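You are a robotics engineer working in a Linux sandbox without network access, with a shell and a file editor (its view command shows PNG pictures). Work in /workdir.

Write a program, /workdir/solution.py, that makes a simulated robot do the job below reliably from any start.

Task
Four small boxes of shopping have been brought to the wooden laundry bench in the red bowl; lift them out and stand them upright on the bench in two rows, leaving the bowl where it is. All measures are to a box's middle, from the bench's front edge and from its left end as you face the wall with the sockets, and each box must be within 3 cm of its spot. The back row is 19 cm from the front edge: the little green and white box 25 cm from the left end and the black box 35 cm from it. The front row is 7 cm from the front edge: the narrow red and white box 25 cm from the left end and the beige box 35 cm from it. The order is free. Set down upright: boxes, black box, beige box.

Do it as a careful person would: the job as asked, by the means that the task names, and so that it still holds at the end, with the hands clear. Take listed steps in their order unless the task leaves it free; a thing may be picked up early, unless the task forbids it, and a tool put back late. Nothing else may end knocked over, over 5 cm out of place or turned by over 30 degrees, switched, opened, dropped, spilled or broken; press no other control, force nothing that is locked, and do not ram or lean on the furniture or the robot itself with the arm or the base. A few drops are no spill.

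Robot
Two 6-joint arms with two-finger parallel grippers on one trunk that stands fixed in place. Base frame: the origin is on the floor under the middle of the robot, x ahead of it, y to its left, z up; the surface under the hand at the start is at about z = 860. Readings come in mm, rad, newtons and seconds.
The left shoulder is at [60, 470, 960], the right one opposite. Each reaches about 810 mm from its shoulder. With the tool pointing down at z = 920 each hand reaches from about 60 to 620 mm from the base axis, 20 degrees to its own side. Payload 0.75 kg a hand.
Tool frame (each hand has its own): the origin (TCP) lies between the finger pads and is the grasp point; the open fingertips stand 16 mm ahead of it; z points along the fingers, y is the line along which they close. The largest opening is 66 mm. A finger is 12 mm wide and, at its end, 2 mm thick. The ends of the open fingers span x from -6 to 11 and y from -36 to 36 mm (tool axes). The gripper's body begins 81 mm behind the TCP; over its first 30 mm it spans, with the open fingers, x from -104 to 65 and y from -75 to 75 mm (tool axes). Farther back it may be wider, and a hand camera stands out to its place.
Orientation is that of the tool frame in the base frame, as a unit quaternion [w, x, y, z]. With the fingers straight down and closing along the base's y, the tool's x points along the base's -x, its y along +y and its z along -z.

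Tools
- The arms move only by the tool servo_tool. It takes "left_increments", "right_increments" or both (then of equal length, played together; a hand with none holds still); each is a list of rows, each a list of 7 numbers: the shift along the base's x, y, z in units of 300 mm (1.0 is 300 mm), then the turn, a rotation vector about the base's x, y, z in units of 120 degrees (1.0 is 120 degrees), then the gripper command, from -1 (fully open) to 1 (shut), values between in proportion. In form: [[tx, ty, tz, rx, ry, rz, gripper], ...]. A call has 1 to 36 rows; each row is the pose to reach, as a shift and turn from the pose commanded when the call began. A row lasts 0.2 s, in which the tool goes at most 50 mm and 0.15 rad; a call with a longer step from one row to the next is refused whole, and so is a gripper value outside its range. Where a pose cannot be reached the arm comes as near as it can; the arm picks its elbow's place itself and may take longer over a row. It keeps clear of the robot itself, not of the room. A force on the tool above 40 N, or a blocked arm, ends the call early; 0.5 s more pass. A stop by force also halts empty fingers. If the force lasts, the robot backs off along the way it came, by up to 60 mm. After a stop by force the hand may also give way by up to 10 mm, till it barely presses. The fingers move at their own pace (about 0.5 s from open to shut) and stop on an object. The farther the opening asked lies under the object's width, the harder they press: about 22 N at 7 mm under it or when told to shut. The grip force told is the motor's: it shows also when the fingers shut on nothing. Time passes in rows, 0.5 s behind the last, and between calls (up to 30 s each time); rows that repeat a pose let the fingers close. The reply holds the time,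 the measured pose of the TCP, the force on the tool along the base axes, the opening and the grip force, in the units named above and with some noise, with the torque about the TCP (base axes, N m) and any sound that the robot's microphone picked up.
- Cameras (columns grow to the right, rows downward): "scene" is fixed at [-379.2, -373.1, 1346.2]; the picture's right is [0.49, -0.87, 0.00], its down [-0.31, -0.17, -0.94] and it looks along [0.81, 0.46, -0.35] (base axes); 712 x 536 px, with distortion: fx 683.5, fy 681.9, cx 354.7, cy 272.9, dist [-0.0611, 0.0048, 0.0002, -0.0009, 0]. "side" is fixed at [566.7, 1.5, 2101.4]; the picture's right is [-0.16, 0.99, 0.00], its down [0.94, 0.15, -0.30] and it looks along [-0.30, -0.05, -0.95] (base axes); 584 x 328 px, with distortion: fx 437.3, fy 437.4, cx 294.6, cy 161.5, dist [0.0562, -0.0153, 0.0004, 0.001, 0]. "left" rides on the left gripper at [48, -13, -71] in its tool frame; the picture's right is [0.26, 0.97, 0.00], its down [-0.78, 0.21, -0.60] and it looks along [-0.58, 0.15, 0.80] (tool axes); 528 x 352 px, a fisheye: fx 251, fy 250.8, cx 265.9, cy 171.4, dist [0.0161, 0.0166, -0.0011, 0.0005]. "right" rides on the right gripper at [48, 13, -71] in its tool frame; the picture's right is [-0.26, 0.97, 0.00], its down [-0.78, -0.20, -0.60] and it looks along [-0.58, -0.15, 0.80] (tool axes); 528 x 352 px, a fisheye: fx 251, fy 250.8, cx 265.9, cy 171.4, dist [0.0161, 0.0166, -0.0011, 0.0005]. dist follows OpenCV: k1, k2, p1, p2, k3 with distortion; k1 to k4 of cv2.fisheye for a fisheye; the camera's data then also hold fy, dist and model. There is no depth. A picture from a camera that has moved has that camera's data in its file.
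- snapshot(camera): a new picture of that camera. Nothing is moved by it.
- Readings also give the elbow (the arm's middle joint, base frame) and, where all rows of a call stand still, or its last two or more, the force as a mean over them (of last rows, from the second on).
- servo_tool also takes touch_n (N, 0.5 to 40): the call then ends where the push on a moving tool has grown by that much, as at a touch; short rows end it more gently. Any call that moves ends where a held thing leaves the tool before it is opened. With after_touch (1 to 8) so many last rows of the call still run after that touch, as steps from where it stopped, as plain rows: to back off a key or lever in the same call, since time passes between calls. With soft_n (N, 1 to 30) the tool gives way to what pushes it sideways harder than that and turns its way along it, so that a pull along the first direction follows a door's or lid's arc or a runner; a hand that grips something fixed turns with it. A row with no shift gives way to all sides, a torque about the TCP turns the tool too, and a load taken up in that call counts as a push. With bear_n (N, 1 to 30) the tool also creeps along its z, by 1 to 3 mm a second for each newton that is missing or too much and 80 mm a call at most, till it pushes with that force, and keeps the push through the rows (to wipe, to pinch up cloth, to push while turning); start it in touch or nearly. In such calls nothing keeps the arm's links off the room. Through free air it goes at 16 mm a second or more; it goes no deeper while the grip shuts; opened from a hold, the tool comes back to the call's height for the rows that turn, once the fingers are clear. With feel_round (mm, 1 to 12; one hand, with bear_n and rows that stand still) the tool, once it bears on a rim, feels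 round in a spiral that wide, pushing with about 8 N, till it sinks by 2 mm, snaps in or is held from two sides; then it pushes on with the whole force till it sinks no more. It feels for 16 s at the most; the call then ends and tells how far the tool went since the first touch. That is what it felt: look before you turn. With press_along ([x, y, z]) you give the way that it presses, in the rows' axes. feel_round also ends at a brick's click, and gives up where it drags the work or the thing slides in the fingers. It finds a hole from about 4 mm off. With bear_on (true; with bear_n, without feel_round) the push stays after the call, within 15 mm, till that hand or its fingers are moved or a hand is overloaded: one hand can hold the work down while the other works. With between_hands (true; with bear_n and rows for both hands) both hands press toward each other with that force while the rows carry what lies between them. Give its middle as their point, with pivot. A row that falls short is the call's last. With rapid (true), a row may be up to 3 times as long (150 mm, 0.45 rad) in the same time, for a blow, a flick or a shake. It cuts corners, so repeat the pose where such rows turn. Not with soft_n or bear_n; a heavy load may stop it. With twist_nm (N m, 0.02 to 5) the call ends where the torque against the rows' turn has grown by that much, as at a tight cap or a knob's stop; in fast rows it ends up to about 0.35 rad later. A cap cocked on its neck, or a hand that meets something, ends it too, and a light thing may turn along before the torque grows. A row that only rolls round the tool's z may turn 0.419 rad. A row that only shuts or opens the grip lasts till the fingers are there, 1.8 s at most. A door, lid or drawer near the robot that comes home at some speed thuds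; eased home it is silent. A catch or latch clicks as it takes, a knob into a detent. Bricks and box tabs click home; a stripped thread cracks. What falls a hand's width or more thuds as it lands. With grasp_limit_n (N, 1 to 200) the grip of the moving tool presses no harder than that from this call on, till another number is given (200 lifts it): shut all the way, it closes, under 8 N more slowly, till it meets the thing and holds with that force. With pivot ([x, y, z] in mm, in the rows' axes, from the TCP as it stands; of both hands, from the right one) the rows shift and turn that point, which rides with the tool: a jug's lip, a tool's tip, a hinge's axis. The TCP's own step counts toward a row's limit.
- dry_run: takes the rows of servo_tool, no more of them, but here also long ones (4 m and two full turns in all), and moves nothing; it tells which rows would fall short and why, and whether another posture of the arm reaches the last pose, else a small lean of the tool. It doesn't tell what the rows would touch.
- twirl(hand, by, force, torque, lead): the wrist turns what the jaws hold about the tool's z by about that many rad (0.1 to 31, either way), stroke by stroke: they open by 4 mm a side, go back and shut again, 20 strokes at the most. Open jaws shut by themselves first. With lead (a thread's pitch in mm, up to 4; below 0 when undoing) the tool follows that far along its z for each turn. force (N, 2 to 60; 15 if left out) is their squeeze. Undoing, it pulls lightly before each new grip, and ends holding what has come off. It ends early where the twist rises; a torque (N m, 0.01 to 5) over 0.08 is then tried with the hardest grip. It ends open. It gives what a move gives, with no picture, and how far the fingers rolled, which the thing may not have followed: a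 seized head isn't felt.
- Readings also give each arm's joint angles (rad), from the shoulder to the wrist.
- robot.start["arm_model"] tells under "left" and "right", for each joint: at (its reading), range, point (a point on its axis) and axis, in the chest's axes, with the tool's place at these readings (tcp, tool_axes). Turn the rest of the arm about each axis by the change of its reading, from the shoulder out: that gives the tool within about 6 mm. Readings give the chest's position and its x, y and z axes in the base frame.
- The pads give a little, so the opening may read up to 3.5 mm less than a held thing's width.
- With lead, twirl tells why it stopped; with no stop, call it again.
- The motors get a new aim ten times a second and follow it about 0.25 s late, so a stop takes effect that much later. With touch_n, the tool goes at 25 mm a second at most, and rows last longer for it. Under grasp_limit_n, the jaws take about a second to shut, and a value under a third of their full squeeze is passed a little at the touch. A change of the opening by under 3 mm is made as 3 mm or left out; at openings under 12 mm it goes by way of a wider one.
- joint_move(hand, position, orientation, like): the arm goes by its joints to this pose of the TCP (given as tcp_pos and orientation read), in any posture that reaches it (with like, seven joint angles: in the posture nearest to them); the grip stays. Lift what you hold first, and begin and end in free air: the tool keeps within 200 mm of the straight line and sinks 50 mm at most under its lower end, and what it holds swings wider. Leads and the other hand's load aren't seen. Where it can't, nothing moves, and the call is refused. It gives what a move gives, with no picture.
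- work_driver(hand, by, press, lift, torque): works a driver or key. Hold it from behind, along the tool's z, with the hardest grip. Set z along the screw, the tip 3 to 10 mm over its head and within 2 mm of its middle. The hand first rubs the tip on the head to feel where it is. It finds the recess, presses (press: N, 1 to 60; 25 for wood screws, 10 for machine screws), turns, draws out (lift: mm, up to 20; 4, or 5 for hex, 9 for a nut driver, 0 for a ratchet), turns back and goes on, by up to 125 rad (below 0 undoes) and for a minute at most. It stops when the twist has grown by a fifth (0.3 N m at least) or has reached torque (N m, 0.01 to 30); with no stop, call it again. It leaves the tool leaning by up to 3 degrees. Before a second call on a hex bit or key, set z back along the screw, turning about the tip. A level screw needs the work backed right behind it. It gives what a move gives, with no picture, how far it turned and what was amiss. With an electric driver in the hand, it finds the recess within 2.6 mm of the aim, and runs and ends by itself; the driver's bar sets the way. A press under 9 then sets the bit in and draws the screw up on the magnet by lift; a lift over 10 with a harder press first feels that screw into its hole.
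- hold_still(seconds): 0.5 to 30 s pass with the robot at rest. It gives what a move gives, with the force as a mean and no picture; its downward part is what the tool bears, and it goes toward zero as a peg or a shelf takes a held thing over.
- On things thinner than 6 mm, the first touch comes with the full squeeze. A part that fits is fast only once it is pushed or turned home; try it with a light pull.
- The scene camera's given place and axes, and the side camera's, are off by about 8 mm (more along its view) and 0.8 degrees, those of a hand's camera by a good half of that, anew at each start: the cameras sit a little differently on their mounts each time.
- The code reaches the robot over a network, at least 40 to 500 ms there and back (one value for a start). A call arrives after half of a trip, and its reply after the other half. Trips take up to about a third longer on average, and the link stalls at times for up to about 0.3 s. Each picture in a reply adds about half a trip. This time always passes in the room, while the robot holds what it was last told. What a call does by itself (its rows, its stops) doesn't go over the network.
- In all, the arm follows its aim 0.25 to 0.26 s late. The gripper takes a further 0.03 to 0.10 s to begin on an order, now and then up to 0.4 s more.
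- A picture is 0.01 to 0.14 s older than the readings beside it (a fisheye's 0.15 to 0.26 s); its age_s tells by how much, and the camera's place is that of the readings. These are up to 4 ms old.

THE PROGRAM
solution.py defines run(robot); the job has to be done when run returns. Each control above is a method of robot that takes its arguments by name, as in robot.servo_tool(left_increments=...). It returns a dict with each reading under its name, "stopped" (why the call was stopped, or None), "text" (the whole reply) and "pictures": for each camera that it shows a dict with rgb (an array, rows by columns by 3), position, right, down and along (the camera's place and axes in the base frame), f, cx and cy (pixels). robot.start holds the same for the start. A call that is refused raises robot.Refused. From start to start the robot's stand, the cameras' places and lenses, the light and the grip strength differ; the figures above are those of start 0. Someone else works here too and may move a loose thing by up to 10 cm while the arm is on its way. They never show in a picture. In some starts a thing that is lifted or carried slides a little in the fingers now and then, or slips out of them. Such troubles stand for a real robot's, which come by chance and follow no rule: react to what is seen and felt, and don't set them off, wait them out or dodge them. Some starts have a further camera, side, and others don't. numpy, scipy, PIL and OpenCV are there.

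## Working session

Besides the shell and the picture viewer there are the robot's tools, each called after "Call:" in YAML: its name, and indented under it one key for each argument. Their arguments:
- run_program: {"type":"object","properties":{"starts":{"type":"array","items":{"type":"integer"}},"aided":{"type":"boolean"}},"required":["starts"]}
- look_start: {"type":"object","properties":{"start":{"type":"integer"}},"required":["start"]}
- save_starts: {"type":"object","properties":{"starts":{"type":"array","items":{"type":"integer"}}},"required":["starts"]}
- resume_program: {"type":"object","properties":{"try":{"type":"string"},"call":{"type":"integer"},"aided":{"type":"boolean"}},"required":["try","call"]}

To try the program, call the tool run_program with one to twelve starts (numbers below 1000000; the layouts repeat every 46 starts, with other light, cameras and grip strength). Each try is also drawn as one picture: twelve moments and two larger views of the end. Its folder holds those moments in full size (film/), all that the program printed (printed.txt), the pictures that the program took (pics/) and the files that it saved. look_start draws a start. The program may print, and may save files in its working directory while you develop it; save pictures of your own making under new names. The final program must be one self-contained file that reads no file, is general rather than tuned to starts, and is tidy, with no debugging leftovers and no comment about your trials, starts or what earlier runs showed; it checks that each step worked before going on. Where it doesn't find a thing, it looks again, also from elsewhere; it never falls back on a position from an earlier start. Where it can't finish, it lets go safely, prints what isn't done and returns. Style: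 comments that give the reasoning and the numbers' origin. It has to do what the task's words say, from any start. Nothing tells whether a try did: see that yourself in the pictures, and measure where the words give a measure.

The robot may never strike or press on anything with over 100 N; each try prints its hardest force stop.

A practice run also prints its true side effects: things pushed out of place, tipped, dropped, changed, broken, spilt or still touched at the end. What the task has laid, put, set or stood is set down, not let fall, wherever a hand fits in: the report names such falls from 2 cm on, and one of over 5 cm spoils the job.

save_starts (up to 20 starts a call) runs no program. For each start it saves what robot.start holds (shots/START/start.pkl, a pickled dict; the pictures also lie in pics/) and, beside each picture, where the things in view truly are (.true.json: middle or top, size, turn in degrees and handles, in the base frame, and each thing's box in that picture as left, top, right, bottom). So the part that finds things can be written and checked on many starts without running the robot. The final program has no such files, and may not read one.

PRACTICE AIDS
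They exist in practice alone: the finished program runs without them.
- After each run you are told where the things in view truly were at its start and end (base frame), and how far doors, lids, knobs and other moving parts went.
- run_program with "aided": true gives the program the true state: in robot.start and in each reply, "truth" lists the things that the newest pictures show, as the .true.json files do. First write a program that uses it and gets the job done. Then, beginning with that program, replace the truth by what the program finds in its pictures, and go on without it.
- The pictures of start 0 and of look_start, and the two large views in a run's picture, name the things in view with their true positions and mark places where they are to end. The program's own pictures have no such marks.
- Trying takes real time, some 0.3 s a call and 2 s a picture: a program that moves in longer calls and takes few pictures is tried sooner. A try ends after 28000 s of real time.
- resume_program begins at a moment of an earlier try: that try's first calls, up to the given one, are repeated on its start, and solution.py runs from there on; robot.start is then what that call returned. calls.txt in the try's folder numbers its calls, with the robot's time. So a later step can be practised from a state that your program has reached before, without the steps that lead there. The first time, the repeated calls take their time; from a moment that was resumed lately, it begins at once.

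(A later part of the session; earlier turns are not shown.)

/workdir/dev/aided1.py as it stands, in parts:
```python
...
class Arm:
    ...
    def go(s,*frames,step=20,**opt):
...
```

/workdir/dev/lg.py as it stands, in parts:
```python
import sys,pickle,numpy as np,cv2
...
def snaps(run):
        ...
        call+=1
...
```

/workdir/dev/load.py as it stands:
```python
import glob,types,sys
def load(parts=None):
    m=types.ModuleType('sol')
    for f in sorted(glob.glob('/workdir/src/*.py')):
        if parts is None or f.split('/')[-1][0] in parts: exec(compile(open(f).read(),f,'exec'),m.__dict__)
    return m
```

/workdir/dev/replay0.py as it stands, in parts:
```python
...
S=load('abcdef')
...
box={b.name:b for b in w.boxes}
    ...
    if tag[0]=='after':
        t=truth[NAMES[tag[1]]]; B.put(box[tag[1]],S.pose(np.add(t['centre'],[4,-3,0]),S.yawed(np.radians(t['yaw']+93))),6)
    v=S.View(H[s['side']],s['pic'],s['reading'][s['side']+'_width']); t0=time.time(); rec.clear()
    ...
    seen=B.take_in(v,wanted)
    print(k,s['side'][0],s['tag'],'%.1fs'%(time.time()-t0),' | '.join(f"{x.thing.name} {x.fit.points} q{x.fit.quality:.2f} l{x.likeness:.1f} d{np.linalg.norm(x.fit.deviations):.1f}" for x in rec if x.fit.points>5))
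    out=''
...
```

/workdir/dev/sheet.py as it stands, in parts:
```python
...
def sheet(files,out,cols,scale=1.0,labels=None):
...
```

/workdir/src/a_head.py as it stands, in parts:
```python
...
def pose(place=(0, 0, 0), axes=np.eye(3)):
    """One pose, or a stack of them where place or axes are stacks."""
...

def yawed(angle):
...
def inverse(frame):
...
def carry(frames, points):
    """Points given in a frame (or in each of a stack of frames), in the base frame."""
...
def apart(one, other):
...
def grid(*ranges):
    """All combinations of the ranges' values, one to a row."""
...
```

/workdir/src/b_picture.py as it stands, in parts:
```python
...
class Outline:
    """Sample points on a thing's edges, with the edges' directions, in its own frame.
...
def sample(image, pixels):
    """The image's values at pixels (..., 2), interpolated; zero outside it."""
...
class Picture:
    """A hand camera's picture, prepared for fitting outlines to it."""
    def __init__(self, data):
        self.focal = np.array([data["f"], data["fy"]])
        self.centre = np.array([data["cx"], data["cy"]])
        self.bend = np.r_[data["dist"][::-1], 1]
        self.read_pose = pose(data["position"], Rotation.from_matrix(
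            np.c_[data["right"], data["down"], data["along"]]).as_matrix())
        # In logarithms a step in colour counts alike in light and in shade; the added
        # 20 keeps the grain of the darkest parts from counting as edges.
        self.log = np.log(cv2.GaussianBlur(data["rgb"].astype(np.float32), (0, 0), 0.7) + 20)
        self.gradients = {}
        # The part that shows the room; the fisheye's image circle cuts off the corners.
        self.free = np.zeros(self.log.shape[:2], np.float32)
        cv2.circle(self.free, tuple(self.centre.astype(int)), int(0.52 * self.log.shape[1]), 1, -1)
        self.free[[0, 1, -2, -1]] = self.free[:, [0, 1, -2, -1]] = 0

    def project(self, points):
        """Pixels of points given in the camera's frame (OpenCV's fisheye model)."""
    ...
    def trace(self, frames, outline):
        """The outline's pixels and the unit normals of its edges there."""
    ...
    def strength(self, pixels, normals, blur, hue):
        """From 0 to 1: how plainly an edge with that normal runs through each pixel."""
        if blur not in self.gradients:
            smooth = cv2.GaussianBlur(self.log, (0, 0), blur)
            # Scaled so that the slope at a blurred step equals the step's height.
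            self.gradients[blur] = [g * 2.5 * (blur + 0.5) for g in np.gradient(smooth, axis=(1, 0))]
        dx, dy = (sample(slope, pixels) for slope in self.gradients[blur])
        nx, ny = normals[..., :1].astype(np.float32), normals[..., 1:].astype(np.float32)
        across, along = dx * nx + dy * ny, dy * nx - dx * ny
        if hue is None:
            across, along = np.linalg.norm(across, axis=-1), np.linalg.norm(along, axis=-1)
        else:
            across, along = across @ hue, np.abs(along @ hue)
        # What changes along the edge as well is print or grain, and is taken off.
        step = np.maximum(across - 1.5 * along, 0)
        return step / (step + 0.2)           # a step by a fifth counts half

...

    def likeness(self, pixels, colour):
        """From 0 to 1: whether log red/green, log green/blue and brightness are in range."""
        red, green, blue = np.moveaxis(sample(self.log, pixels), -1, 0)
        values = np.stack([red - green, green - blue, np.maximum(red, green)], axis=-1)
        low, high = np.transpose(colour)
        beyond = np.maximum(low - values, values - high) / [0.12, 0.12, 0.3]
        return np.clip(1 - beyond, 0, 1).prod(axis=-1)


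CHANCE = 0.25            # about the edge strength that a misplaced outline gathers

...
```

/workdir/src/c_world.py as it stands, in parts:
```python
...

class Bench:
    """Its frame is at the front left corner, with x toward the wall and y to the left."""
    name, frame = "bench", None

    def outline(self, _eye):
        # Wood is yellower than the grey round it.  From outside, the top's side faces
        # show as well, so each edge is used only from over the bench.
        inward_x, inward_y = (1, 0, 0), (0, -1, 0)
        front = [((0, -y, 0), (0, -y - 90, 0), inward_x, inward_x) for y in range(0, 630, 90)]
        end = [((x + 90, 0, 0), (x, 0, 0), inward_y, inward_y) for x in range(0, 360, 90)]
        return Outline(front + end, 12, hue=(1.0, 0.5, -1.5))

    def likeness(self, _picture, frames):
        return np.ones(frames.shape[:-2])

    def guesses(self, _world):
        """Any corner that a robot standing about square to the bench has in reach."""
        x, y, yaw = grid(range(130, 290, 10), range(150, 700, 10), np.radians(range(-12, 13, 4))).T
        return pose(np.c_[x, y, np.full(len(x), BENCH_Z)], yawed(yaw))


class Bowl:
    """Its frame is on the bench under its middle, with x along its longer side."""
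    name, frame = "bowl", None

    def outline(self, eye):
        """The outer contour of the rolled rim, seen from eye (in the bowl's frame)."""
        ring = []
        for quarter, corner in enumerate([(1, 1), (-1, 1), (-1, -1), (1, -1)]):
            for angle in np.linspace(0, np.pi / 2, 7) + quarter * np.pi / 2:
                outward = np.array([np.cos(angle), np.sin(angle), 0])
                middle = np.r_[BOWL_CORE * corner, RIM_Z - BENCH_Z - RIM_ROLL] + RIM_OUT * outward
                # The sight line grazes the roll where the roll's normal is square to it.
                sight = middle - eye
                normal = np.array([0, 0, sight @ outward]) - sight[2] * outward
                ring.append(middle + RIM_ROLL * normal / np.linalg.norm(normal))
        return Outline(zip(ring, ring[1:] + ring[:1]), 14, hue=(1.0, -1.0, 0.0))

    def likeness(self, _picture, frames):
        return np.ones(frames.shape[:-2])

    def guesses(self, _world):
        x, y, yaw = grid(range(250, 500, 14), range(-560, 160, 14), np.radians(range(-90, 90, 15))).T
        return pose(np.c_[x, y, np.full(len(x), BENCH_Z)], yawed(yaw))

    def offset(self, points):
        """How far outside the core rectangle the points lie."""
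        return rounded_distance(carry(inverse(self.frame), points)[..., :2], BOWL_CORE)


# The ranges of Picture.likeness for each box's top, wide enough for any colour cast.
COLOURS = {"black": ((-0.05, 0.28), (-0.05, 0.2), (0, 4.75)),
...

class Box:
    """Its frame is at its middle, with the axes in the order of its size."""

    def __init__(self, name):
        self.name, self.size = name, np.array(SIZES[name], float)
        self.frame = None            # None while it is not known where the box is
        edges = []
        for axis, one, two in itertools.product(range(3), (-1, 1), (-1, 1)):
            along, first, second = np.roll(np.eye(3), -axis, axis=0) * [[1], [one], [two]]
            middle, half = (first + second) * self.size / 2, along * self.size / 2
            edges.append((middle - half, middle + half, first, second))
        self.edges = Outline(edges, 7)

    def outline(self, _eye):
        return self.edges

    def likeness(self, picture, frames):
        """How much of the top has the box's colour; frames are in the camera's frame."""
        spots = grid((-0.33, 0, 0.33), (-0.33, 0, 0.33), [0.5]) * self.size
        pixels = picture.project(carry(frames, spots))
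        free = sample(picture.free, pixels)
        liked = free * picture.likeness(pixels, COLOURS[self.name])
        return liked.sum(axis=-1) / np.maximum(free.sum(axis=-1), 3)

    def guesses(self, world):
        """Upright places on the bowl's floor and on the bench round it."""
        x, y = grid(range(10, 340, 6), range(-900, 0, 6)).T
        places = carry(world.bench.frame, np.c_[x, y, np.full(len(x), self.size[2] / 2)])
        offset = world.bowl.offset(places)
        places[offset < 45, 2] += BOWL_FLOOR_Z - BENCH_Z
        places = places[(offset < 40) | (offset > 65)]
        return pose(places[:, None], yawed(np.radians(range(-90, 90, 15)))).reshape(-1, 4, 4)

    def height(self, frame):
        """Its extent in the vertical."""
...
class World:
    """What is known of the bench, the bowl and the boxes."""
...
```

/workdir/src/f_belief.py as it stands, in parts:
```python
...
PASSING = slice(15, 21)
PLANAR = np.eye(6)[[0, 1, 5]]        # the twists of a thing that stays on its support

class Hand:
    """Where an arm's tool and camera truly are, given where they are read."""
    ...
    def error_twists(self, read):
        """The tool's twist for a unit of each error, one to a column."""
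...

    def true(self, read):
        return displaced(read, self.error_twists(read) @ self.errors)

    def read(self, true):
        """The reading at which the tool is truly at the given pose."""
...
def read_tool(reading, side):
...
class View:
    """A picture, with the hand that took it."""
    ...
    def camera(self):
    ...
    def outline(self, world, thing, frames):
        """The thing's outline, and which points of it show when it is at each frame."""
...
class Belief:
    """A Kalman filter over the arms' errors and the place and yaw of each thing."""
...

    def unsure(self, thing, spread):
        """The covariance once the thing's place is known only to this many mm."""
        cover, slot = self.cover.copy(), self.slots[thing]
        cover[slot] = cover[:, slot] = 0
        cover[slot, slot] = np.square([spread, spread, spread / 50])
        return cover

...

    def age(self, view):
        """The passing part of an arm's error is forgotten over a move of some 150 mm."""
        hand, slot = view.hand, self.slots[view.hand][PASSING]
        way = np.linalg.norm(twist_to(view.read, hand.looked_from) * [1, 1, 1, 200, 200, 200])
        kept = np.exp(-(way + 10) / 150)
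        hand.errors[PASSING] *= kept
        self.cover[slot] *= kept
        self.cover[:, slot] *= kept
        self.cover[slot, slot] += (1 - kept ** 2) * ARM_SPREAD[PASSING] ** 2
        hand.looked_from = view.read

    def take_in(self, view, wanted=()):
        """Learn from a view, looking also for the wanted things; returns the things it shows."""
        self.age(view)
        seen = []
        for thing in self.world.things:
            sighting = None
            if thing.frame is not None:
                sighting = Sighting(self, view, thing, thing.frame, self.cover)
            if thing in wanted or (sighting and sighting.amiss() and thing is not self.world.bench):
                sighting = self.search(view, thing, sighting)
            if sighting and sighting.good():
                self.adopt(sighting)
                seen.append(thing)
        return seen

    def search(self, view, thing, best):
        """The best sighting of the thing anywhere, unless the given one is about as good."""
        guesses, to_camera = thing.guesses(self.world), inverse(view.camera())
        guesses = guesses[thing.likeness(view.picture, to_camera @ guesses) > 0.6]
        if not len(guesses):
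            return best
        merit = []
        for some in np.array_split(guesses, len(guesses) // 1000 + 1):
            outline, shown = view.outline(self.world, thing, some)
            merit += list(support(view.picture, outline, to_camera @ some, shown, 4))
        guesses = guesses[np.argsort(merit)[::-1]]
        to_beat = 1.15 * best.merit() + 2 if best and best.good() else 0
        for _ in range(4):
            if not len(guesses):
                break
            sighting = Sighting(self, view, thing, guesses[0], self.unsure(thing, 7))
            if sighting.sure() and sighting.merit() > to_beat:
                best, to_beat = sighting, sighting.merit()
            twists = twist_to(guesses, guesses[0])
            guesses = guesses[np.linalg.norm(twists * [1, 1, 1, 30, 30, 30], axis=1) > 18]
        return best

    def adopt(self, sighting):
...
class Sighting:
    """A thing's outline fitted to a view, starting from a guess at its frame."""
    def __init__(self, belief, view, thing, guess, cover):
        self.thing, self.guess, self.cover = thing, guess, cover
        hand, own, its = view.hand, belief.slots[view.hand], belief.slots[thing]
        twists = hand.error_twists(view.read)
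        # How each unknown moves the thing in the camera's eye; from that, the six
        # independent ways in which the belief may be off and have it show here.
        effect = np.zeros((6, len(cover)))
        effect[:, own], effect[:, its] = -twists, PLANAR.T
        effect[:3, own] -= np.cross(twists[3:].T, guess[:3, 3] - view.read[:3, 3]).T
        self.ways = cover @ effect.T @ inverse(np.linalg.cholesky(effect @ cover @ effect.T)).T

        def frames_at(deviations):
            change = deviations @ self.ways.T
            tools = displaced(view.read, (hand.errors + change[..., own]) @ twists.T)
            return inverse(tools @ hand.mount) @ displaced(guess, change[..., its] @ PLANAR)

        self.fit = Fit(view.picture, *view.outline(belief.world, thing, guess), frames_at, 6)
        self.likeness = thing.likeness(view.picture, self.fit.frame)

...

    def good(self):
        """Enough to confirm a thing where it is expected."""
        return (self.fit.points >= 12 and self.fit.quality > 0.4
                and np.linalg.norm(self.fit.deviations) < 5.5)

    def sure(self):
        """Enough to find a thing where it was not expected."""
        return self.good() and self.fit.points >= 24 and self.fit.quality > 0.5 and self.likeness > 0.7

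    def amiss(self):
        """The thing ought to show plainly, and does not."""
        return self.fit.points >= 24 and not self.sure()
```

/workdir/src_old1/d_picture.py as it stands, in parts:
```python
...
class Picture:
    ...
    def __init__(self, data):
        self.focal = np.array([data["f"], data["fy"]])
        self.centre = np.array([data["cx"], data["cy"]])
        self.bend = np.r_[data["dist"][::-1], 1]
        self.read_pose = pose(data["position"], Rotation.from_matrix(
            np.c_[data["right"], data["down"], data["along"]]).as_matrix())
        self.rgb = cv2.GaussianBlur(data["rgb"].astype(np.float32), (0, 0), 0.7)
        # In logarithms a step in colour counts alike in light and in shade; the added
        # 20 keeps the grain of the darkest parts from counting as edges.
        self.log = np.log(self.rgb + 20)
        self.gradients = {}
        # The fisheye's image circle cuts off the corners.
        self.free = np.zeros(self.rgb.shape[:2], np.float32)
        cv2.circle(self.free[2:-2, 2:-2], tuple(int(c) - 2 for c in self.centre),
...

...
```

```bash
cd /workdir; python3 - <<'EOF'
s=open('src/f_belief.py').read()
a=s.index("    def unsure("); b=s.index("    def age(")
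s=s[:a]+'''    def tied(self, thing, frame, hand, read, spread):
        """The covariance once the thing is known only from this hand, to so many mm."""
        cover, its, own = self.cover.copy(), self.slots[thing], self.slots[hand]
        link = PLANAR @ hand.riding_twists(read, frame)
        cover[its] = link @ cover[own]
        cover[:, its] = cover[:, own] @ link.T
        cover[its, its] += np.square([spread, spread, spread / 50])
        return cover

    def put(self, box, frame, hand, read):
        """The hand has left the box at this frame, give or take the jolt of letting go."""
        box.frame, self.cover = frame, self.tied(box, frame, hand, read, 4)

'''+s[b:]
s=s.replace('''    def true(self, read):''','''    def riding_twists(self, read, frame):
        """The same for a frame that rides with the tool."""
        twists = self.error_twists(read)
        twists[:3] += np.cross(twists[3:].T, frame[:3, 3] - read[:3, 3]).T
        return twists

    def true(self, read):''')
s=s.replace('''        effect[:, own], effect[:, its] = -twists, PLANAR.T
        effect[:3, own] -= np.cross(twists[3:].T, guess[:3, 3] - view.read[:3, 3]).T
''','''        effect[:, own], effect[:, its] = -hand.riding_twists(view.read, guess), PLANAR.T
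''')
s=s.replace('''            sighting = Sighting(self, view, thing, guesses[0], self.unsure(thing, 7))
''','''            cover = self.tied(thing, guesses[0], view.hand, view.read, 8)
            sighting = Sighting(self, view, thing, guesses[0], cover)
''')
s=s.replace('''        guesses = guesses[thing.likeness(view.picture, to_camera @ guesses) > 0.6]
''','''        if thing.frame is not None:
            guesses = guesses[apart(guesses, thing.frame) < MOVED]
        guesses = guesses[thing.likeness(view.picture, to_camera @ guesses) > 0.7]
''')
s=s.replace('''PLANAR = np''','''MOVED = 130.0                        # someone may move a thing by up to 10 cm
PLANAR = np''')
a=s.index("    def good(")
s=s[:a]+'''    def good(self):
        """Enough to confirm a thing where it is expected."""
        return (self.fit.points >= 10 and self.fit.quality > 0.42 and self.likeness > 0.4
                and np.linalg.norm(self.fit.deviations) < 5.5)

    def sure(self):
        """Enough to find a thing where it was not expected."""
        return self.good() and self.fit.points >= 28 and self.fit.quality > 0.52 and self.likeness > 0.75

    def amiss(self):
        """The thing ought to show plainly, and does not."""
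        return self.fit.points >= 24 and not self.good()
'''
open('src/f_belief.py','w').write(s)

s=open('src/b_picture.py').read()
a=s.index("    def likeness("); b=s.index("CHANCE =")
s=s[:a]+'''    def likeness(self, points, colour):
        """What share of the points (in the camera's frame) has the colour; 0.5 if none shows.

        A colour is three ranges: of log red/green, log green/blue and log brightness.
        """
        pixels = self.project(points)
        red, green, blue = np.moveaxis(sample(self.log, pixels), -1, 0)
        values = np.stack([red - green, green - blue, np.maximum(red, green)], axis=-1)
        low, high = np.transpose(colour)
        beyond = np.maximum(low - values, values - high) / [0.12, 0.12, 0.3]
        liked, free = np.clip(1 - beyond, 0, 1).prod(axis=-1), sample(self.free, pixels)
        return ((free * liked).sum(axis=-1) + 0.5) / (free.sum(axis=-1) + 1)


'''+s[b:]
open('src/b_picture.py','w').write(s)

s=open('src/c_world.py').read()
s=s.replace('''class Bench:''','''# Each thing's colour (see Picture.likeness), wide enough for gloss and any colour cast.
COLOURS = {"bench": ((0.05, 0.45), (0.2, 0.6), (4.2, 6)),
           "bowl": ((0.6, 1.6), (-0.05, 0.3), (3.7, 6)),
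           "black": ((-0.05, 0.28), (-0.05, 0.2), (0, 4.8)),
           "red": ((0.45, 1.5), (-0.05, 0.25), (4.8, 6)),
           "green": ((-0.7, -0.08), (0.28, 1.0), (4.0, 6)),
           "beige": ((-0.03, 0.22), (0.06, 0.32), (5.0, 6))}


class Bench:''')
a=s.index("# The ranges of Picture.likeness"); b=s.index("class Box:")
s=s[:a]+s[b:]
s=s.replace('''    name, frame = "bench", None
''','''    name, frame = "bench", None
    patch = grid((20, 100, 180), (-20, -100, -180), [0])     # points that have its colour
''')
s=s.replace('''    name, frame = "bowl", None
''','''    name, frame = "bowl", None
    patch = np.array([[x, y, 135] for x, y in grid((-150, 0, 150), (-130, 0, 130)) if x or y])
''')
s=s.replace('''    def likeness(self, _picture, frames):
        return np.ones(frames.shape[:-2])

''','')
a=s.index("    def likeness(self, picture, frames)"); b=s.index("    def guesses(self, world)")
s=s[:a]+s[b:]
s=s.replace('''        self.edges = Outline(edges, 7)
''','''        self.edges = Outline(edges, 7)
        self.patch = grid((-0.33, 0, 0.33), (-0.33, 0, 0.33), [0.5]) * self.size
''')
s=s.replace('''        ring = []
''','''        ring, faces = [], []
''').replace('''        return Outline(zip(ring, ring[1:] + ring[:1]), 14,''','''                # From outside the wall's slope, the rim lies red on red before the wall.
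                faces.append([0, 0, 0.2] - outward)
        return Outline(zip(ring, ring[1:] + ring[:1], faces, faces), 14,''')
open('src/c_world.py','w').write(s)
s=open('src/f_belief.py').read()
s=s.replace('''        guesses = guesses[thing.likeness(view.picture, to_camera @ guesses) > 0.7]
''','''        patches = carry(to_camera @ guesses, thing.patch)
        guesses = guesses[view.picture.likeness(patches, COLOURS[thing.name]) > 0.7]
''').replace('''thing.likeness(view.picture, self.fit.frame)''','''view.picture.likeness(carry(self.fit.frame, thing.patch), COLOURS[thing.name])''')
open('src/f_belief.py','w').write(s)
s=open('dev/replay0.py').read()
s=s.replace("93))),6)","93))),H[s['side']],S.read_tool(s['reading'],s['side']))")
s=s.replace("for x in rec if x.fit.points>5))","for x in rec if x.fit.points>9 and (not x.good() or '-v' in sys.argv)),end='')")
open('dev/replay0.py','w').write(s)
EOF
python3 dev/replay0.py 005_start2 65 | cut -c1-260
```

```text
0 l bench 0.3s         bench [189.8 353.5]
1 l bench 0.1s         bench [188.9 357.5]
2 l bench 0.1s         bench [183.9 370.4]
3 l bench 0.0s         bench [185.7 373.1]
4 r bowl 2.8s black 78 q0.27 l0.9 d2.0 | black 72 q0.29 l0.1 d3.1 | black 69 q0.19 l0.8 d0.4 | green 63 q0.30 l0.6 d2.3 | beige 21 q0.16 l0.7 d0.1        bowl [ 372.8 -202.7] black [ 9.4 -1.7] red [ 8.  -4.6] green [ 8.  -2.7] beige [10.1 -3.2]
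5 r bowl 0.2s         bowl [ 369.8 -200.8] bench [188.4 375. ] black [8.  0.6] red [ 5.8 -3. ] green [ 5.6 -0.3] beige [ 8.6 -1.9]
6 r bowl 0.2s         bowl [ 366.9 -197.4] bench [186.4 370.4] black [6.  4.4] red [4.9 0.3] green [3.7 2.9] beige [7.2 1.4]
7 r hover black 0.2s         bowl [ 367.8 -195.9] black [7.  5.8] red [5.7 1.8] green [4.8 4.5] beige [8.  2.9]
8 r near black 0.2s         bowl [ 368.4 -195.5] black [7.6 6.3] red [6.1 2.2] green [5.3 5. ] beige [8.4 3.2]
9 r around black 0.2s         bowl [ 368.3 -195.5] black [7.5 6.3] beige [8.2 3.2]
14 r after black 0.2s         bench [192.  378.9] black [0.7 3.8]
15 l hover black 0.2s beige 14 q0.12 l0.2 d0.1        bowl [ 365.9 -194.1] bench [193.8 383.4] black [-1.8  3.7]
16 l near black 0.2s         bowl [ 366.  -194.1] bench [193.8 383.5] black [-1.9  3.8]
17 l around black 0.2s         black [-1.8  3.5]
22 l after black 0.2s         bowl [ 366.4 -194.9] bench [195.3 383.7] black [0.7 4.4]
23 r hover red 0.2s         bowl [ 366.9 -194.2] red [5.  4.6] green [4.8 5.6]
24 r near red 0.2s         bowl [ 366.7 -194.5] red [4.8 4.5] green [4.7 5.5]
25 r around red 0.2s         red [5.1 4.3] green [4.9 5.2]
30 r after red 0.2s         bench [194.7 383.3] black [1.1 3.7] red [0.2 5.7]
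31 r hover green 0.2s         green [4.2 5.7]
32 r near green 0.2s         green [4.1 5.6]
33 r around green 0.2s         green [4.2 5.6]
38 r after green 0.2s         bench [194.8 383.2] black [1.7 3.8] red [0.7 5.6] green [0.9 3.4]
39 l hover green 0.2s         bench [194.7 383.7] black [1.1 4.5] red [0.1 6.4] green [0.2 4.2]
40 l near green 0.2s         bench [194.8 383.4] black [1.1 4.5] red [0.  6.3] green [0.1 4.2]
41 l around green 0.2s red 21 q0.88 l0.1 d0.6        bench [194.8 383.2] black [1.2 4.5] green [0.1 4.2]
46 l after green 0.2s         bowl [ 366.6 -194. ] black [1.3 4. ] red [0.4 5.8] green [1.8 6.3]
47 r hover beige 1.0s red 30 q0.16 l0.4 d0.2 | red 12 q0.36 l0.8 d0.5 | red 12 q0.36 l0.8 d0.5 | red 11 q0.23 l0.8 d0.4 | red 11 q0.23 l0.8 d0.4        bowl [ 366.6 -194.1] beige [5.1 5.7]
48 r near beige 0.2s         bowl [ 366.3 -194.2] beige [4.9 5.6]
49 r around beige 0.2s         bowl [ 366.5 -194.2] beige [5.  5.6]
54 r after beige 0.2s         bench [195.3 383.5] black [1.5 3.9] red [0.6 5.7] green [1.9 6.1] beige [-0.1  4.1]
55 l hover beige 0.2s         bench [195.1 383.6] black [1.5 4.2] red [0.4 5.8] green [1.9 6.2] beige [-0.2  4.5]
56 l near beige 0.2s         bench [195.1 383.6] black [1.5 4.2] red [0.3 5.8] green [1.9 6.2] beige [-0.2  4.6]
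57 l around beige 0.2s         bench [195.1 383.5] black [1.5 4.2] red [0.3 5.7] green [1.9 6.2] beige [-0.2  4.7]
62 l after beige 0.2s         bowl [ 366.5 -194. ] bench [194.6 383.4] black [0.9 4. ] green [1.3 5.9] beige [-0.6  4.4]
63 l final 0.2s         bowl [ 366.5 -193.8] bench [194.4 383.5] black [0.8 4.2] red [-0.3  5.6] green [1.1 6.1] beige [-0.5  4.7]
64 l final 0.2s         bowl [ 366.5 -193.9] bench [194.6 383.9] black [0.9 4.2] red [-0.2  5.6] green [1.2 6. ] beige [-0.4  4.7]
left [-0.6  0.2 -0.1  3.7  0.9 -0.2  0.1  0.3  1.7  2.  -0.3 -1.2 -0.  -0.  -0.   0.   0.  -0.4  0.1 -0.3 -0. ] 
   sd [0.3 0.4 0.5 0.2 0.4 1.  3.1 2.6 2.5 0.7 0.6 1.6 0.2 0.2 1.  1.1 1.  1.  0.3 0.3 0.3]
right [ 0.3 -0.2 -0.2  2.7 -2.6  1.4 -0.8 -4.5 -2.1  0.6  0.8 -0.6  0.5  0.2  0.2  1.1  0.3 -1.2  0.6  0.3  0.2] 
   sd [0.3 0.3 0.5 0.3 0.4 1.  3.  2.6 2.4 1.  1.2 1.5 0.3 0.3 1.  0.9 0.8 0.8 0.3 0.3 0.3]
bench sd [3.4 2.9 0. ] [0.  0.  0.5]
```

```bash
cd /workdir; python3 - <<'EOF'
s=open('src/b_picture.py').read()
s=s.replace('''        # In logarithms a step in colour counts alike in light and in shade; the added
        # 20 keeps the grain of the darkest parts from counting as edges.
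        self.log = np.log(cv2.GaussianBlur(data["rgb"].astype(np.float32), (0, 0), 0.7) + 20)
''','''        # Colours are compared by their ratios, which are alike in light and in shade;
        # the added 20 keeps the grain of the darkest parts from counting.
        self.rgb = cv2.GaussianBlur(data["rgb"].astype(np.float32), (0, 0), 0.7) + 20
''').replace("self.log.shape","self.rgb.shape")
s=s.replace('''            smooth = cv2.GaussianBlur(self.log, (0, 0), blur)
            # Scaled so that the slope at a blurred step equals the step's height.
            self.gradients[blur] = [g * 2.5 * (blur + 0.5) for g in np.gradient(smooth, axis=(1, 0))]
''','''            smooth, level = (cv2.GaussianBlur(self.rgb, (0, 0), b) for b in (blur, blur + 4))
            # Scaled so that the slope at a blurred step is the step's share of the level.
            self.gradients[blur] = [slope * 2.5 * (blur + 0.5) / level
                                    for slope in np.gradient(smooth, axis=(1, 0))]
''').replace("np.moveaxis(sample(self.log, pixels), -1, 0)","np.moveaxis(sample(np.log(self.rgb), pixels), -1, 0)")
open('src/b_picture.py','w').write(s)
EOF
for r in "005_start2 65" "005_start3 41" "005_start1 54"; do python3 dev/replay0.py $r | cut -c1-200 | awk 'NR==4||NR==7||/q0/&&NR>7{print} {a[NR]=$0} END{for(i=NR-6;i<=NR;i++)print a[i]}'; done
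```

```text
3 l bench 0.1s         bench [185.1 373.8]
6 r bowl 0.3s         bowl [ 364.1 -197.6] bench [185.5 370.7] black [3.8 4.3] red [3.2 0.3] green [1.7 2.5] beige [5.2 1.3]
7 r hover black 1.1s red 24 q0.37 l0.5 d0.5 | red 47 q0.33 l0.8 d0.8 | red 47 q0.33 l0.8 d0.8 | red 44 q0.29 l0.8 d1.0 | red 44 q0.29 l0.8 d1.0        bowl [ 365.1 -196.7] black [4.9 5.1] green [2.7 3
8 r near black 0.3s red 17 q0.34 l0.5 d0.5        bowl [ 365.7 -196.2] black [5.6 5.6] green [3.3 4.1] beige [6.4 2.5]
15 l hover black 0.2s bench 23 q0.41 l0.5 d0.5 | beige 14 q0.40 l0.3 d0.4        bowl [ 363.2 -195.4] black [-0.1  2.5]
16 l near black 0.2s bench 22 q0.33 l0.5 d0.8        bowl [ 363.2 -195.4] black [-0.   2.5]
17 l around black 0.2s bowl 13 q0.02 l0.8 d0.0        black [0.1 2.3]
41 l around green 0.2s red 22 q0.90 l0.1 d0.7        bench [194.2 381.3] black [4.1 5.5] green [2.7 3.8]
47 r hover beige 0.2s red 22 q0.13 l0.3 d0.0        bowl [ 363.6 -195. ] beige [4.2 4.6]
63 l final 0.3s bench 16 q0.36 l0.8 d0.7        bowl [ 363.5 -194.4] black [3.3 5.1] red [1.3 5. ] green [2.6 6.8] beige [1.9 4.2]
63 l final 0.3s bench 16 q0.36 l0.8 d0.7        bowl [ 363.5 -194.4] black [3.3 5.1] red [1.3 5. ] green [2.6 6.8] beige [1.9 4.2]
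64 l final 0.3s         bowl [ 363.7 -194.3] bench [194.3 382.4] black [3.1 5.1] red [1.2 5.1] green [2.4 6.7] beige [1.7 4.2]
left [-0.3  0.3  0.1  3.7  0.6 -0.4 -0.2 -1.   2.5  1.7 -0.6 -1.5 -0.   0.  -0.1 -0.2 -0.1 -0.6 -0.  -0.1  0.1] 
   sd [0.3 0.4 0.5 0.2 0.4 1.  3.1 2.6 2.5 0.7 0.6 1.6 0.2 0.2 1.  1.1 1.  1.  0.3 0.4 0.3]
right [ 0.  -0.5  0.2  2.5 -2.6  0.9 -1.1 -2.6 -1.4 -0.1  0.8 -0.   0.2  0.1  0.1  0.8  0.3 -1.   0.5  0.2  0.1] 
   sd [0.3 0.3 0.5 0.3 0.4 1.  3.  2.6 2.3 1.  1.2 1.5 0.3 0.3 1.  0.9 0.9 0.8 0.3 0.3 0.3]
bench sd [3.5 3.  0. ] [0. 0. 1.]
3 l bench 0.1s        
6 r bowl 0.3s bench 49 q0.42 l0.9 d3.5        bowl [ 358.5 -250.1] black [-1.  0.] red [ 1.3 -0. ] green [ 0.1 -1.6] beige [0.3 0.5]
17 l around black 0.5s bowl 35 q0.02 l0.9 d0.2 | bowl 29 q0.08 l0.9 d0.4 | bowl 30 q0.07 l0.9 d0.3 | bowl 31 q0.01 l0.9 d0.4 | bowl 30 q0.10 l0.9 d0.2        black [-5.4  0.1]
22 l after black 0.3s bench 12 q0.02 l0.5 d0.0        bowl [ 356.  -248.1] black [-4.8  0.4]
23 r hover red 0.3s bench 41 q0.39 l0.4 d0.2        bowl [ 356.7 -248.5] red [-2.4  1.3] green [-2.8  0.4]
40 l near green 0.2s bench 22 q0.29 l0.9 d0.0        black [-4.   0.5] red [-8.1 -1. ] green [-4.5  1.7]
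39 l hover green 0.3s         bench [265.4 333.4] black [-3.9  0.6] red [-8.1 -0.9] green [-4.5  1.6]
40 l near green 0.2s bench 22 q0.29 l0.9 d0.0        black [-4.   0.5] red [-8.1 -1. ] green [-4.5  1.7]
left [ 0.2  0.   0.5  0.4  2.4  3.5  2.3  0.   1.6  0.7 -0.6 -1.1  0.2 -0.1  0.4 -0.1  0.3  0.1 -0.3  0.1 -0.2] 
   sd [0.4 0.5 0.8 0.5 0.7 1.2 3.1 2.9 3.  1.3 1.4 1.8 0.5 0.5 1.  1.2 1.2 1.2 0.5 0.5 0.5]
right [ 0.5 -0.4  0.3 -0.2 -0.4 -0.3 -1.4 -2.4 -1.2  0.1  1.2 -0.3 -0.   0.7 -0.   0.1 -0.3 -0.9  0.2  0.2  0.1] 
   sd [0.4 0.4 0.5 0.3 0.5 1.1 3.  2.8 2.4 1.1 1.2 1.7 0.4 0.4 1.  1.1 1.  1.  0.4 0.4 0.5]
bench sd [9.5 4.  0. ] [ 0.   0.  -0.3]
3 l bench 0.1s         bench [202.5 435.6]
6 r bowl 0.3s         bowl [ 367.3 -146.5] bench [192.4 424.8] black [5.9 4.7] red [5.7 2.1] green [4.4 3.5] beige [7.4 3.1]
15 l hover black 0.6s bench 35 q0.38 l0.5 d1.0 | black 87 q0.32 l0.3 d2.4        bowl [ 370.8 -146.6] black [-2.7  3. ]
16 l near black 0.2s bench 19 q0.26 l0.5 d0.4        bowl [ 370.  -147.7] black [-2.9  5.2]
17 l around black 0.2s bowl 19 q0.00 l0.9 d0.0        black [-2.7  4.8]
30 r after red 0.2s bench 42 q0.41 l0.4 d0.5        black [2.2 2.7] red [4.5 2. ]
31 l hover red 0.3s bench 29 q0.18 l0.5 d0.4 | beige 26 q0.33 l0.6 d0.9        bowl [ 369.3 -146.3] black [1.7 2.8] red [0.9 2.9] beige [ 0.1 -7.3]
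32 l near red 0.2s bench 22 q0.24 l0.5 d0.6        bowl [ 369.4 -146.1] black [1.7 2.7] red [0.7 3.2]
38 l after red 0.2s bench 27 q0.22 l0.8 d0.4 | beige 12 q0.41 l0.1 d0.3        bowl [ 370.  -146.2] black [2.  2.2] red [0.8 3. ]
48 l near green 0.2s         black [2.6 2.6] red [1.4 3.6] green [2.  1.8]
49 l around green 0.2s         bench [194.9 432.3] black [2.9 2.7] green [1.9 1.8]
left [ 0.3  0.2 -0.2 -0.3 -0.2 -0.3 -0.1  1.8  0.8  1.5 -0.2 -0.7 -0.1  0.3 -0.   0.5 -0.3  0.4  0.1 -0.  -0.2] 
   sd [0.4 0.4 0.6 0.3 0.5 1.1 3.  2.7 2.6 1.  1.  1.7 0.3 0.3 1.  1.2 1.2 0.9 0.5 0.5 0.4]
right [-0.3 -0.4  0.2  3.1 -2.9  3.2  0.6 -3.8 -0.9 -0.4 -0.6 -1.5  0.1  0.2  0.4  0.8 -0.4 -1.7  0.3  0.1  0. ] 
   sd [0.3 0.4 0.5 0.2 0.4 1.  3.1 2.7 2.5 1.1 1.2 1.5 0.3 0.3 1.  1.2 1.2 1.1 0.5 0.4 0.4]
bench sd [3.9 3.5 0. ] [0.  0.  0.8]
```

```bash
cd /workdir; cat > dev/edgeview.py <<'EOF'
import sys,time
sys.path.insert(0,'/workdir/dev')
from load import *
from lg import *
S=load('abcdef')
NAMES={'black':'black dye box','red':'laces box','green':'floss box','beige':'plasters box'}
def start_of(run):
    st=dict(read(run)[0][2]); st['pictures']={c:{**p,'rgb':cv2.imdecode(p['png'],1)} for c,p in st['pictures'].items()}; return st
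ims=[]
for name,ks,d in (('005_start2',(63,64,55,54,62),50),('005_start3',(15,39,38),0)):
  st=start_of(name); SN=snaps(name)
  for k in ks:
    w=S.World(); H={h:S.Hand(h,st) for h in('left','right')}; B=S.Belief(w,list(H.values()))
    truth={}
    for s in SN[:k+1]:
        for t in s['truth']: truth[t['name']]=t
    s=SN[k]; w.bowl.frame=S.pose((360,-250+d,860))
    for b in w.boxes: t=truth[NAMES[b.name]]; b.frame=S.pose(t['centre'],S.yawed(np.radians(t['yaw']+90)))
    for t in w.things: B.cover[B.slots[t],B.slots[t]]=[.2,.2,1e-4]
    for h in H.values(): B.cover[np.ix_(B.slots[h],B.slots[h])]*=1.5
    v=S.View(H[s['side']],s['pic'],s['reading'][s['side']+'_width'])
    for it in range(2):
      for b in [x for x in w.boxes if x.frame[2,3]-x.size[2]/2<862]:
        g=S.Sighting(B,v,b,b.frame,B.cover)
        if g.good() and g.fit.points>30: B.adopt(g)
    im=cv2.resize(s['pic']['rgb'][...,::-1],None,fx=3,fy=3,interpolation=cv2.INTER_CUBIC); im=(255*(im/255.)**.8).astype(np.uint8)
    C=S.inverse(v.camera())
    for x,c in((190,(255,0,0)),(200,(0,255,0)),(210,(0,0,255))):
        P=np.array([[x,y,860] for y in range(-100,330+d,10)]+[[xx,d+330+(x-200),860] for xx in range(200,500,10)],float)
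        px=v.picture.project(S.carry(C,P))
        for p in px: cv2.circle(im,(int((p[0]*3+1)*16),int((p[1]*3+1)*16)),22,c,-1,cv2.LINE_AA,4)
    for b in w.boxes:
        o,sh=v.outline(w,b,b.frame)
        for p in v.picture.trace(C@b.frame,o)[0][sh]: cv2.circle(im,(int((p[0]*3+1)*16),int((p[1]*3+1)*16)),22,(255,255,0),-1,cv2.LINE_AA,4)
    ims.append(im[:700,300:1250])
sheet(ims[:4],'view/a.png',2,1.0); sheet(ims[4:],'view/b.png',2,1.0)
EOF
python3 dev/edgeview.py
```

```text
(no output)
```

View /workdir/view/a.png

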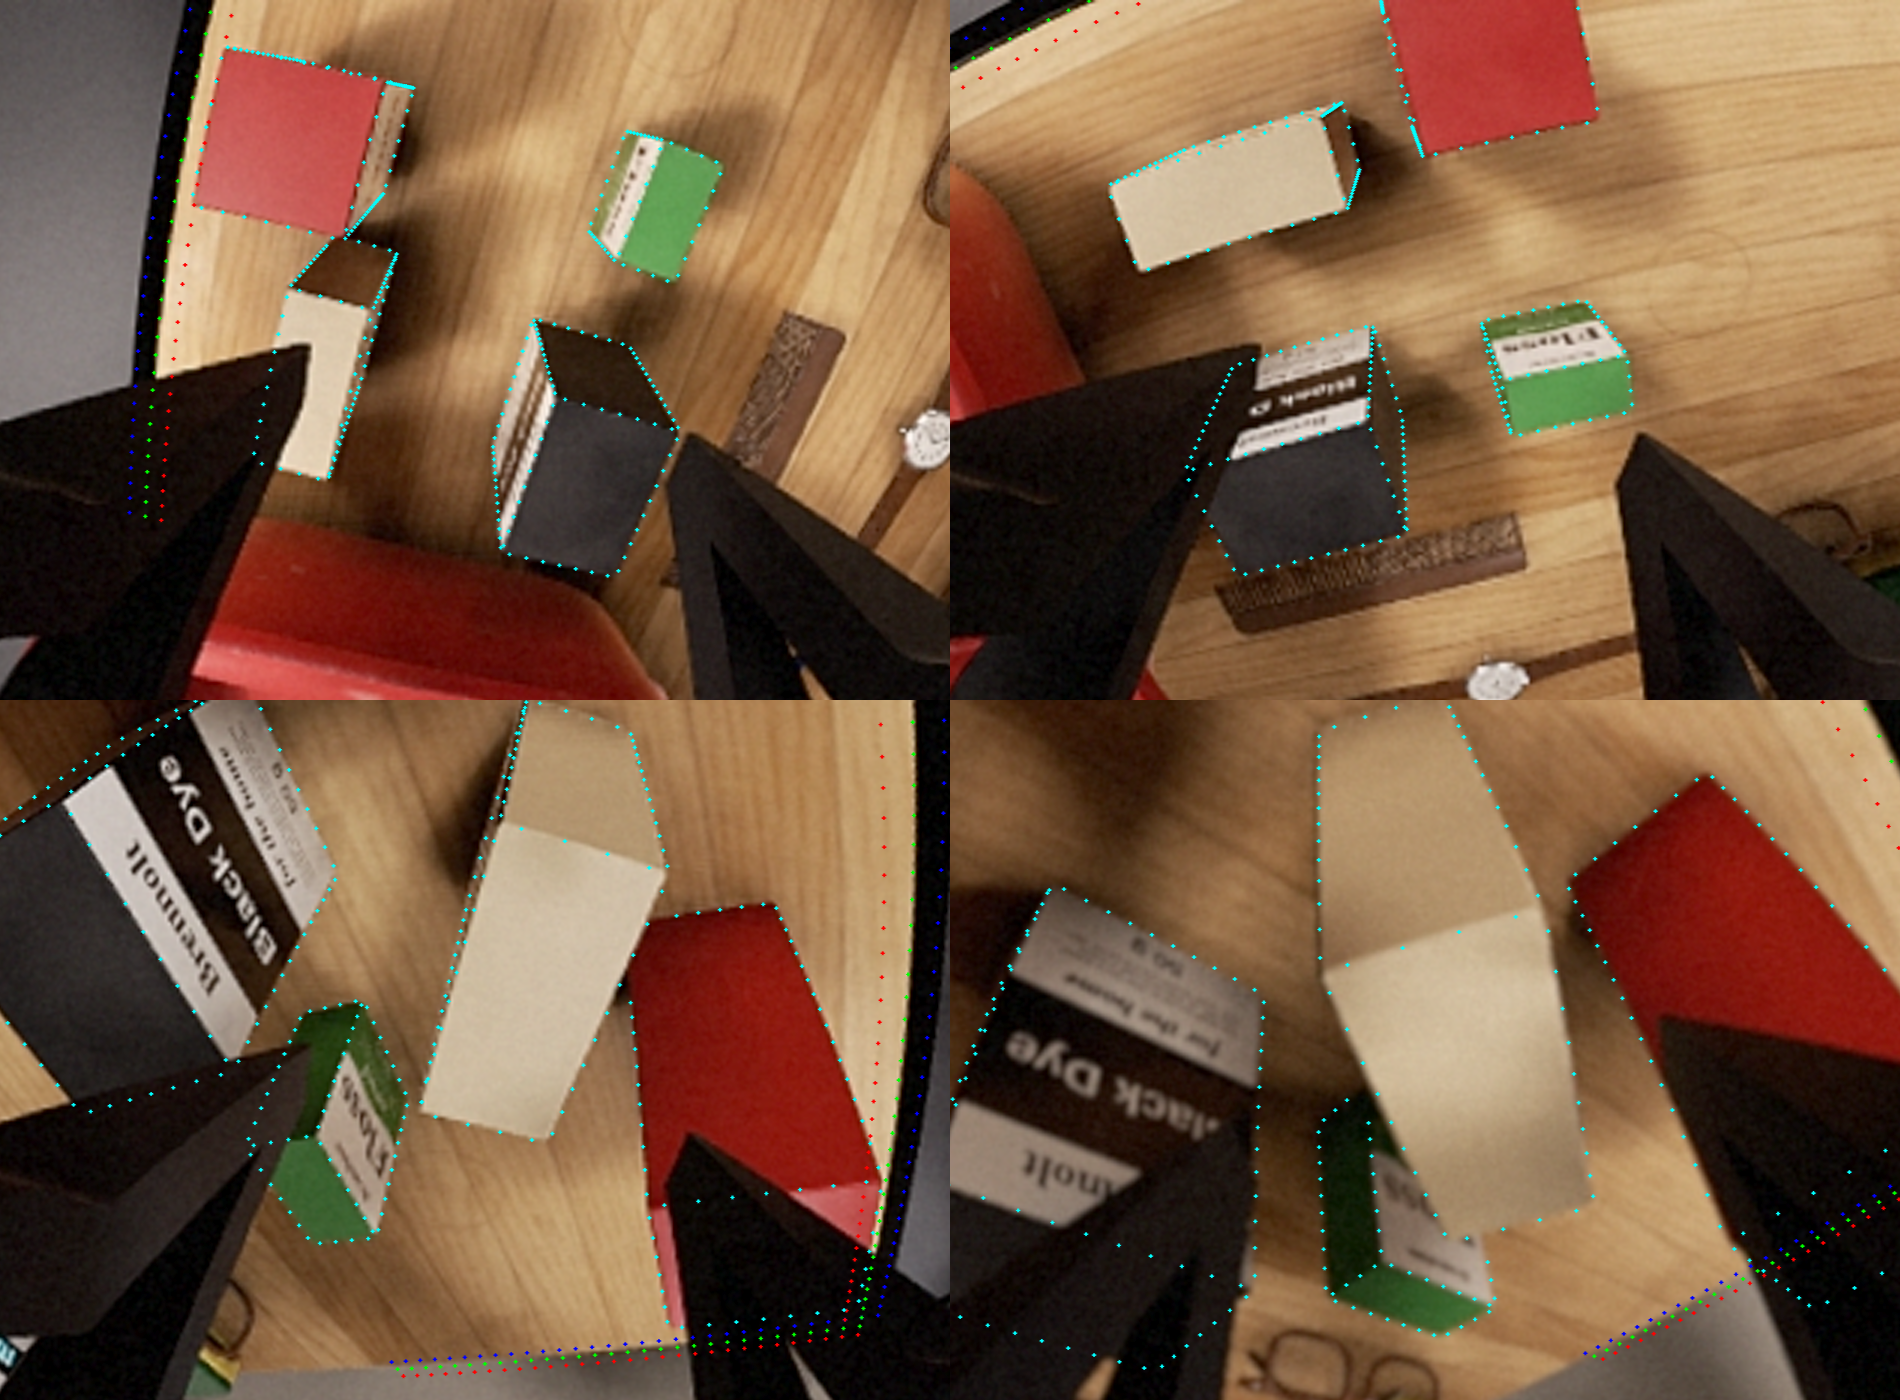

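```bash
cd /workdir; sed -i 's/hue=(1.0, 0.5, -1.5)/hue=(2.0, 0.0, -1.3)/' src/c_world.py
for r in "005_start2 65" "005_start3 41" "005_start1 54"; do python3 dev/replay0.py $r -v | cut -c1-200 | awk 'NR<=4{print} {a[NR]=$0} END{for(i=NR-6;i<=NR-5;i++)print a[i]; print a[NR]}'; done
```

```text
0 l bench 0.3s bench 53 q0.81 l0.9 d0.4 | bench 54 q0.81 l0.9 d2.4 | bench 54 q0.81 l0.9 d2.7 | bench 53 q0.81 l0.9 d2.8        bench [191.2 351.8]
1 l bench 0.1s bench 56 q0.79 l0.9 d0.9        bench [191.4 356.7]
2 l bench 0.1s bench 26 q0.82 l0.9 d1.5        bench [186.9 370.4]
3 l bench 0.1s        
63 l final 0.3s bowl 34 q0.72 l0.9 d1.1 | bench 16 q0.84 l0.8 d0.8 | black 88 q0.72 l0.9 d1.3 | red 93 q0.69 l0.9 d0.7 | green 49 q0.62 l0.9 d0.1 | beige 72 q0.70 l0.9 d0.6        bowl [ 363.8 -194.1]
64 l final 0.3s bowl 10 q0.67 l0.8 d0.6 | bench 38 q0.79 l0.9 d1.0 | black 68 q0.56 l0.9 d0.7 | red 46 q0.65 l0.9 d0.6 | green 63 q0.60 l0.9 d0.3 | beige 84 q0.76 l0.9 d0.2        bowl [ 364.  -194.2]
bench sd [3.6 2.9 0. ] [0.  0.  0.8]
0 l bench 0.3s bench 73 q0.78 l0.9 d1.1 | bench 73 q0.78 l0.9 d2.1 | bench 70 q0.56 l0.8 d0.0 | bench 69 q0.58 l0.8 d0.2        bench [182.6 321.5]
1 l bench 0.1s bench 48 q0.74 l0.9 d0.3        bench [183. 323.]
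2 l bench 0.1s bench 27 q0.79 l0.9 d0.8        bench [187.2 323.6]
3 l bench 0.1s bench 26 q0.81 l0.9 d1.0        bench [192.6 330.1]
39 l hover green 0.2s bench 26 q0.77 l0.8 d0.5 | black 93 q0.71 l0.9 d0.5 | red 34 q0.46 l0.9 d0.2 | green 46 q0.58 l0.9 d0.8        bench [192.4 332.7] black [-5.8  0.5] red [-10.4  -1.2] green [-6.3
40 l near green 0.2s black 93 q0.65 l0.9 d0.6 | red 28 q0.55 l0.8 d0.5 | green 46 q0.58 l0.8 d0.4        black [-5.8  0.4] red [-10.3  -1.4] green [-6.4  1.5]
bench sd [3.6 3.3 0. ] [ 0.   0.  -0.1]
0 l bench 0.3s bench 69 q0.76 l0.9 d0.5 | bench 67 q0.76 l0.9 d1.9 | bench 67 q0.63 l0.9 d0.5 | bench 61 q0.78 l0.9 d2.3        bench [203.3 427.5]
1 l bench 0.1s bench 43 q0.77 l0.9 d1.1        bench [202.1 428.5]
2 l bench 0.1s bench 26 q0.80 l0.9 d0.2        bench [200.6 430.4]
3 l bench 0.1s bench 24 q0.81 l0.9 d0.2        bench [200.2 430.1]
48 l near green 0.3s black 26 q0.67 l0.9 d0.2 | red 39 q0.83 l0.9 d0.8 | green 63 q0.76 l0.9 d0.4        black [1.7 2.4] red [0.6 4. ] green [0.8 2.2]
49 l around green 0.3s black 26 q0.58 l0.7 d0.3 | green 58 q0.77 l0.8 d0.8        black [1.7 2.4] green [0.8 2.2]
bench sd [3.8 3.3 0. ] [ 0.   0.  -0.2]
```

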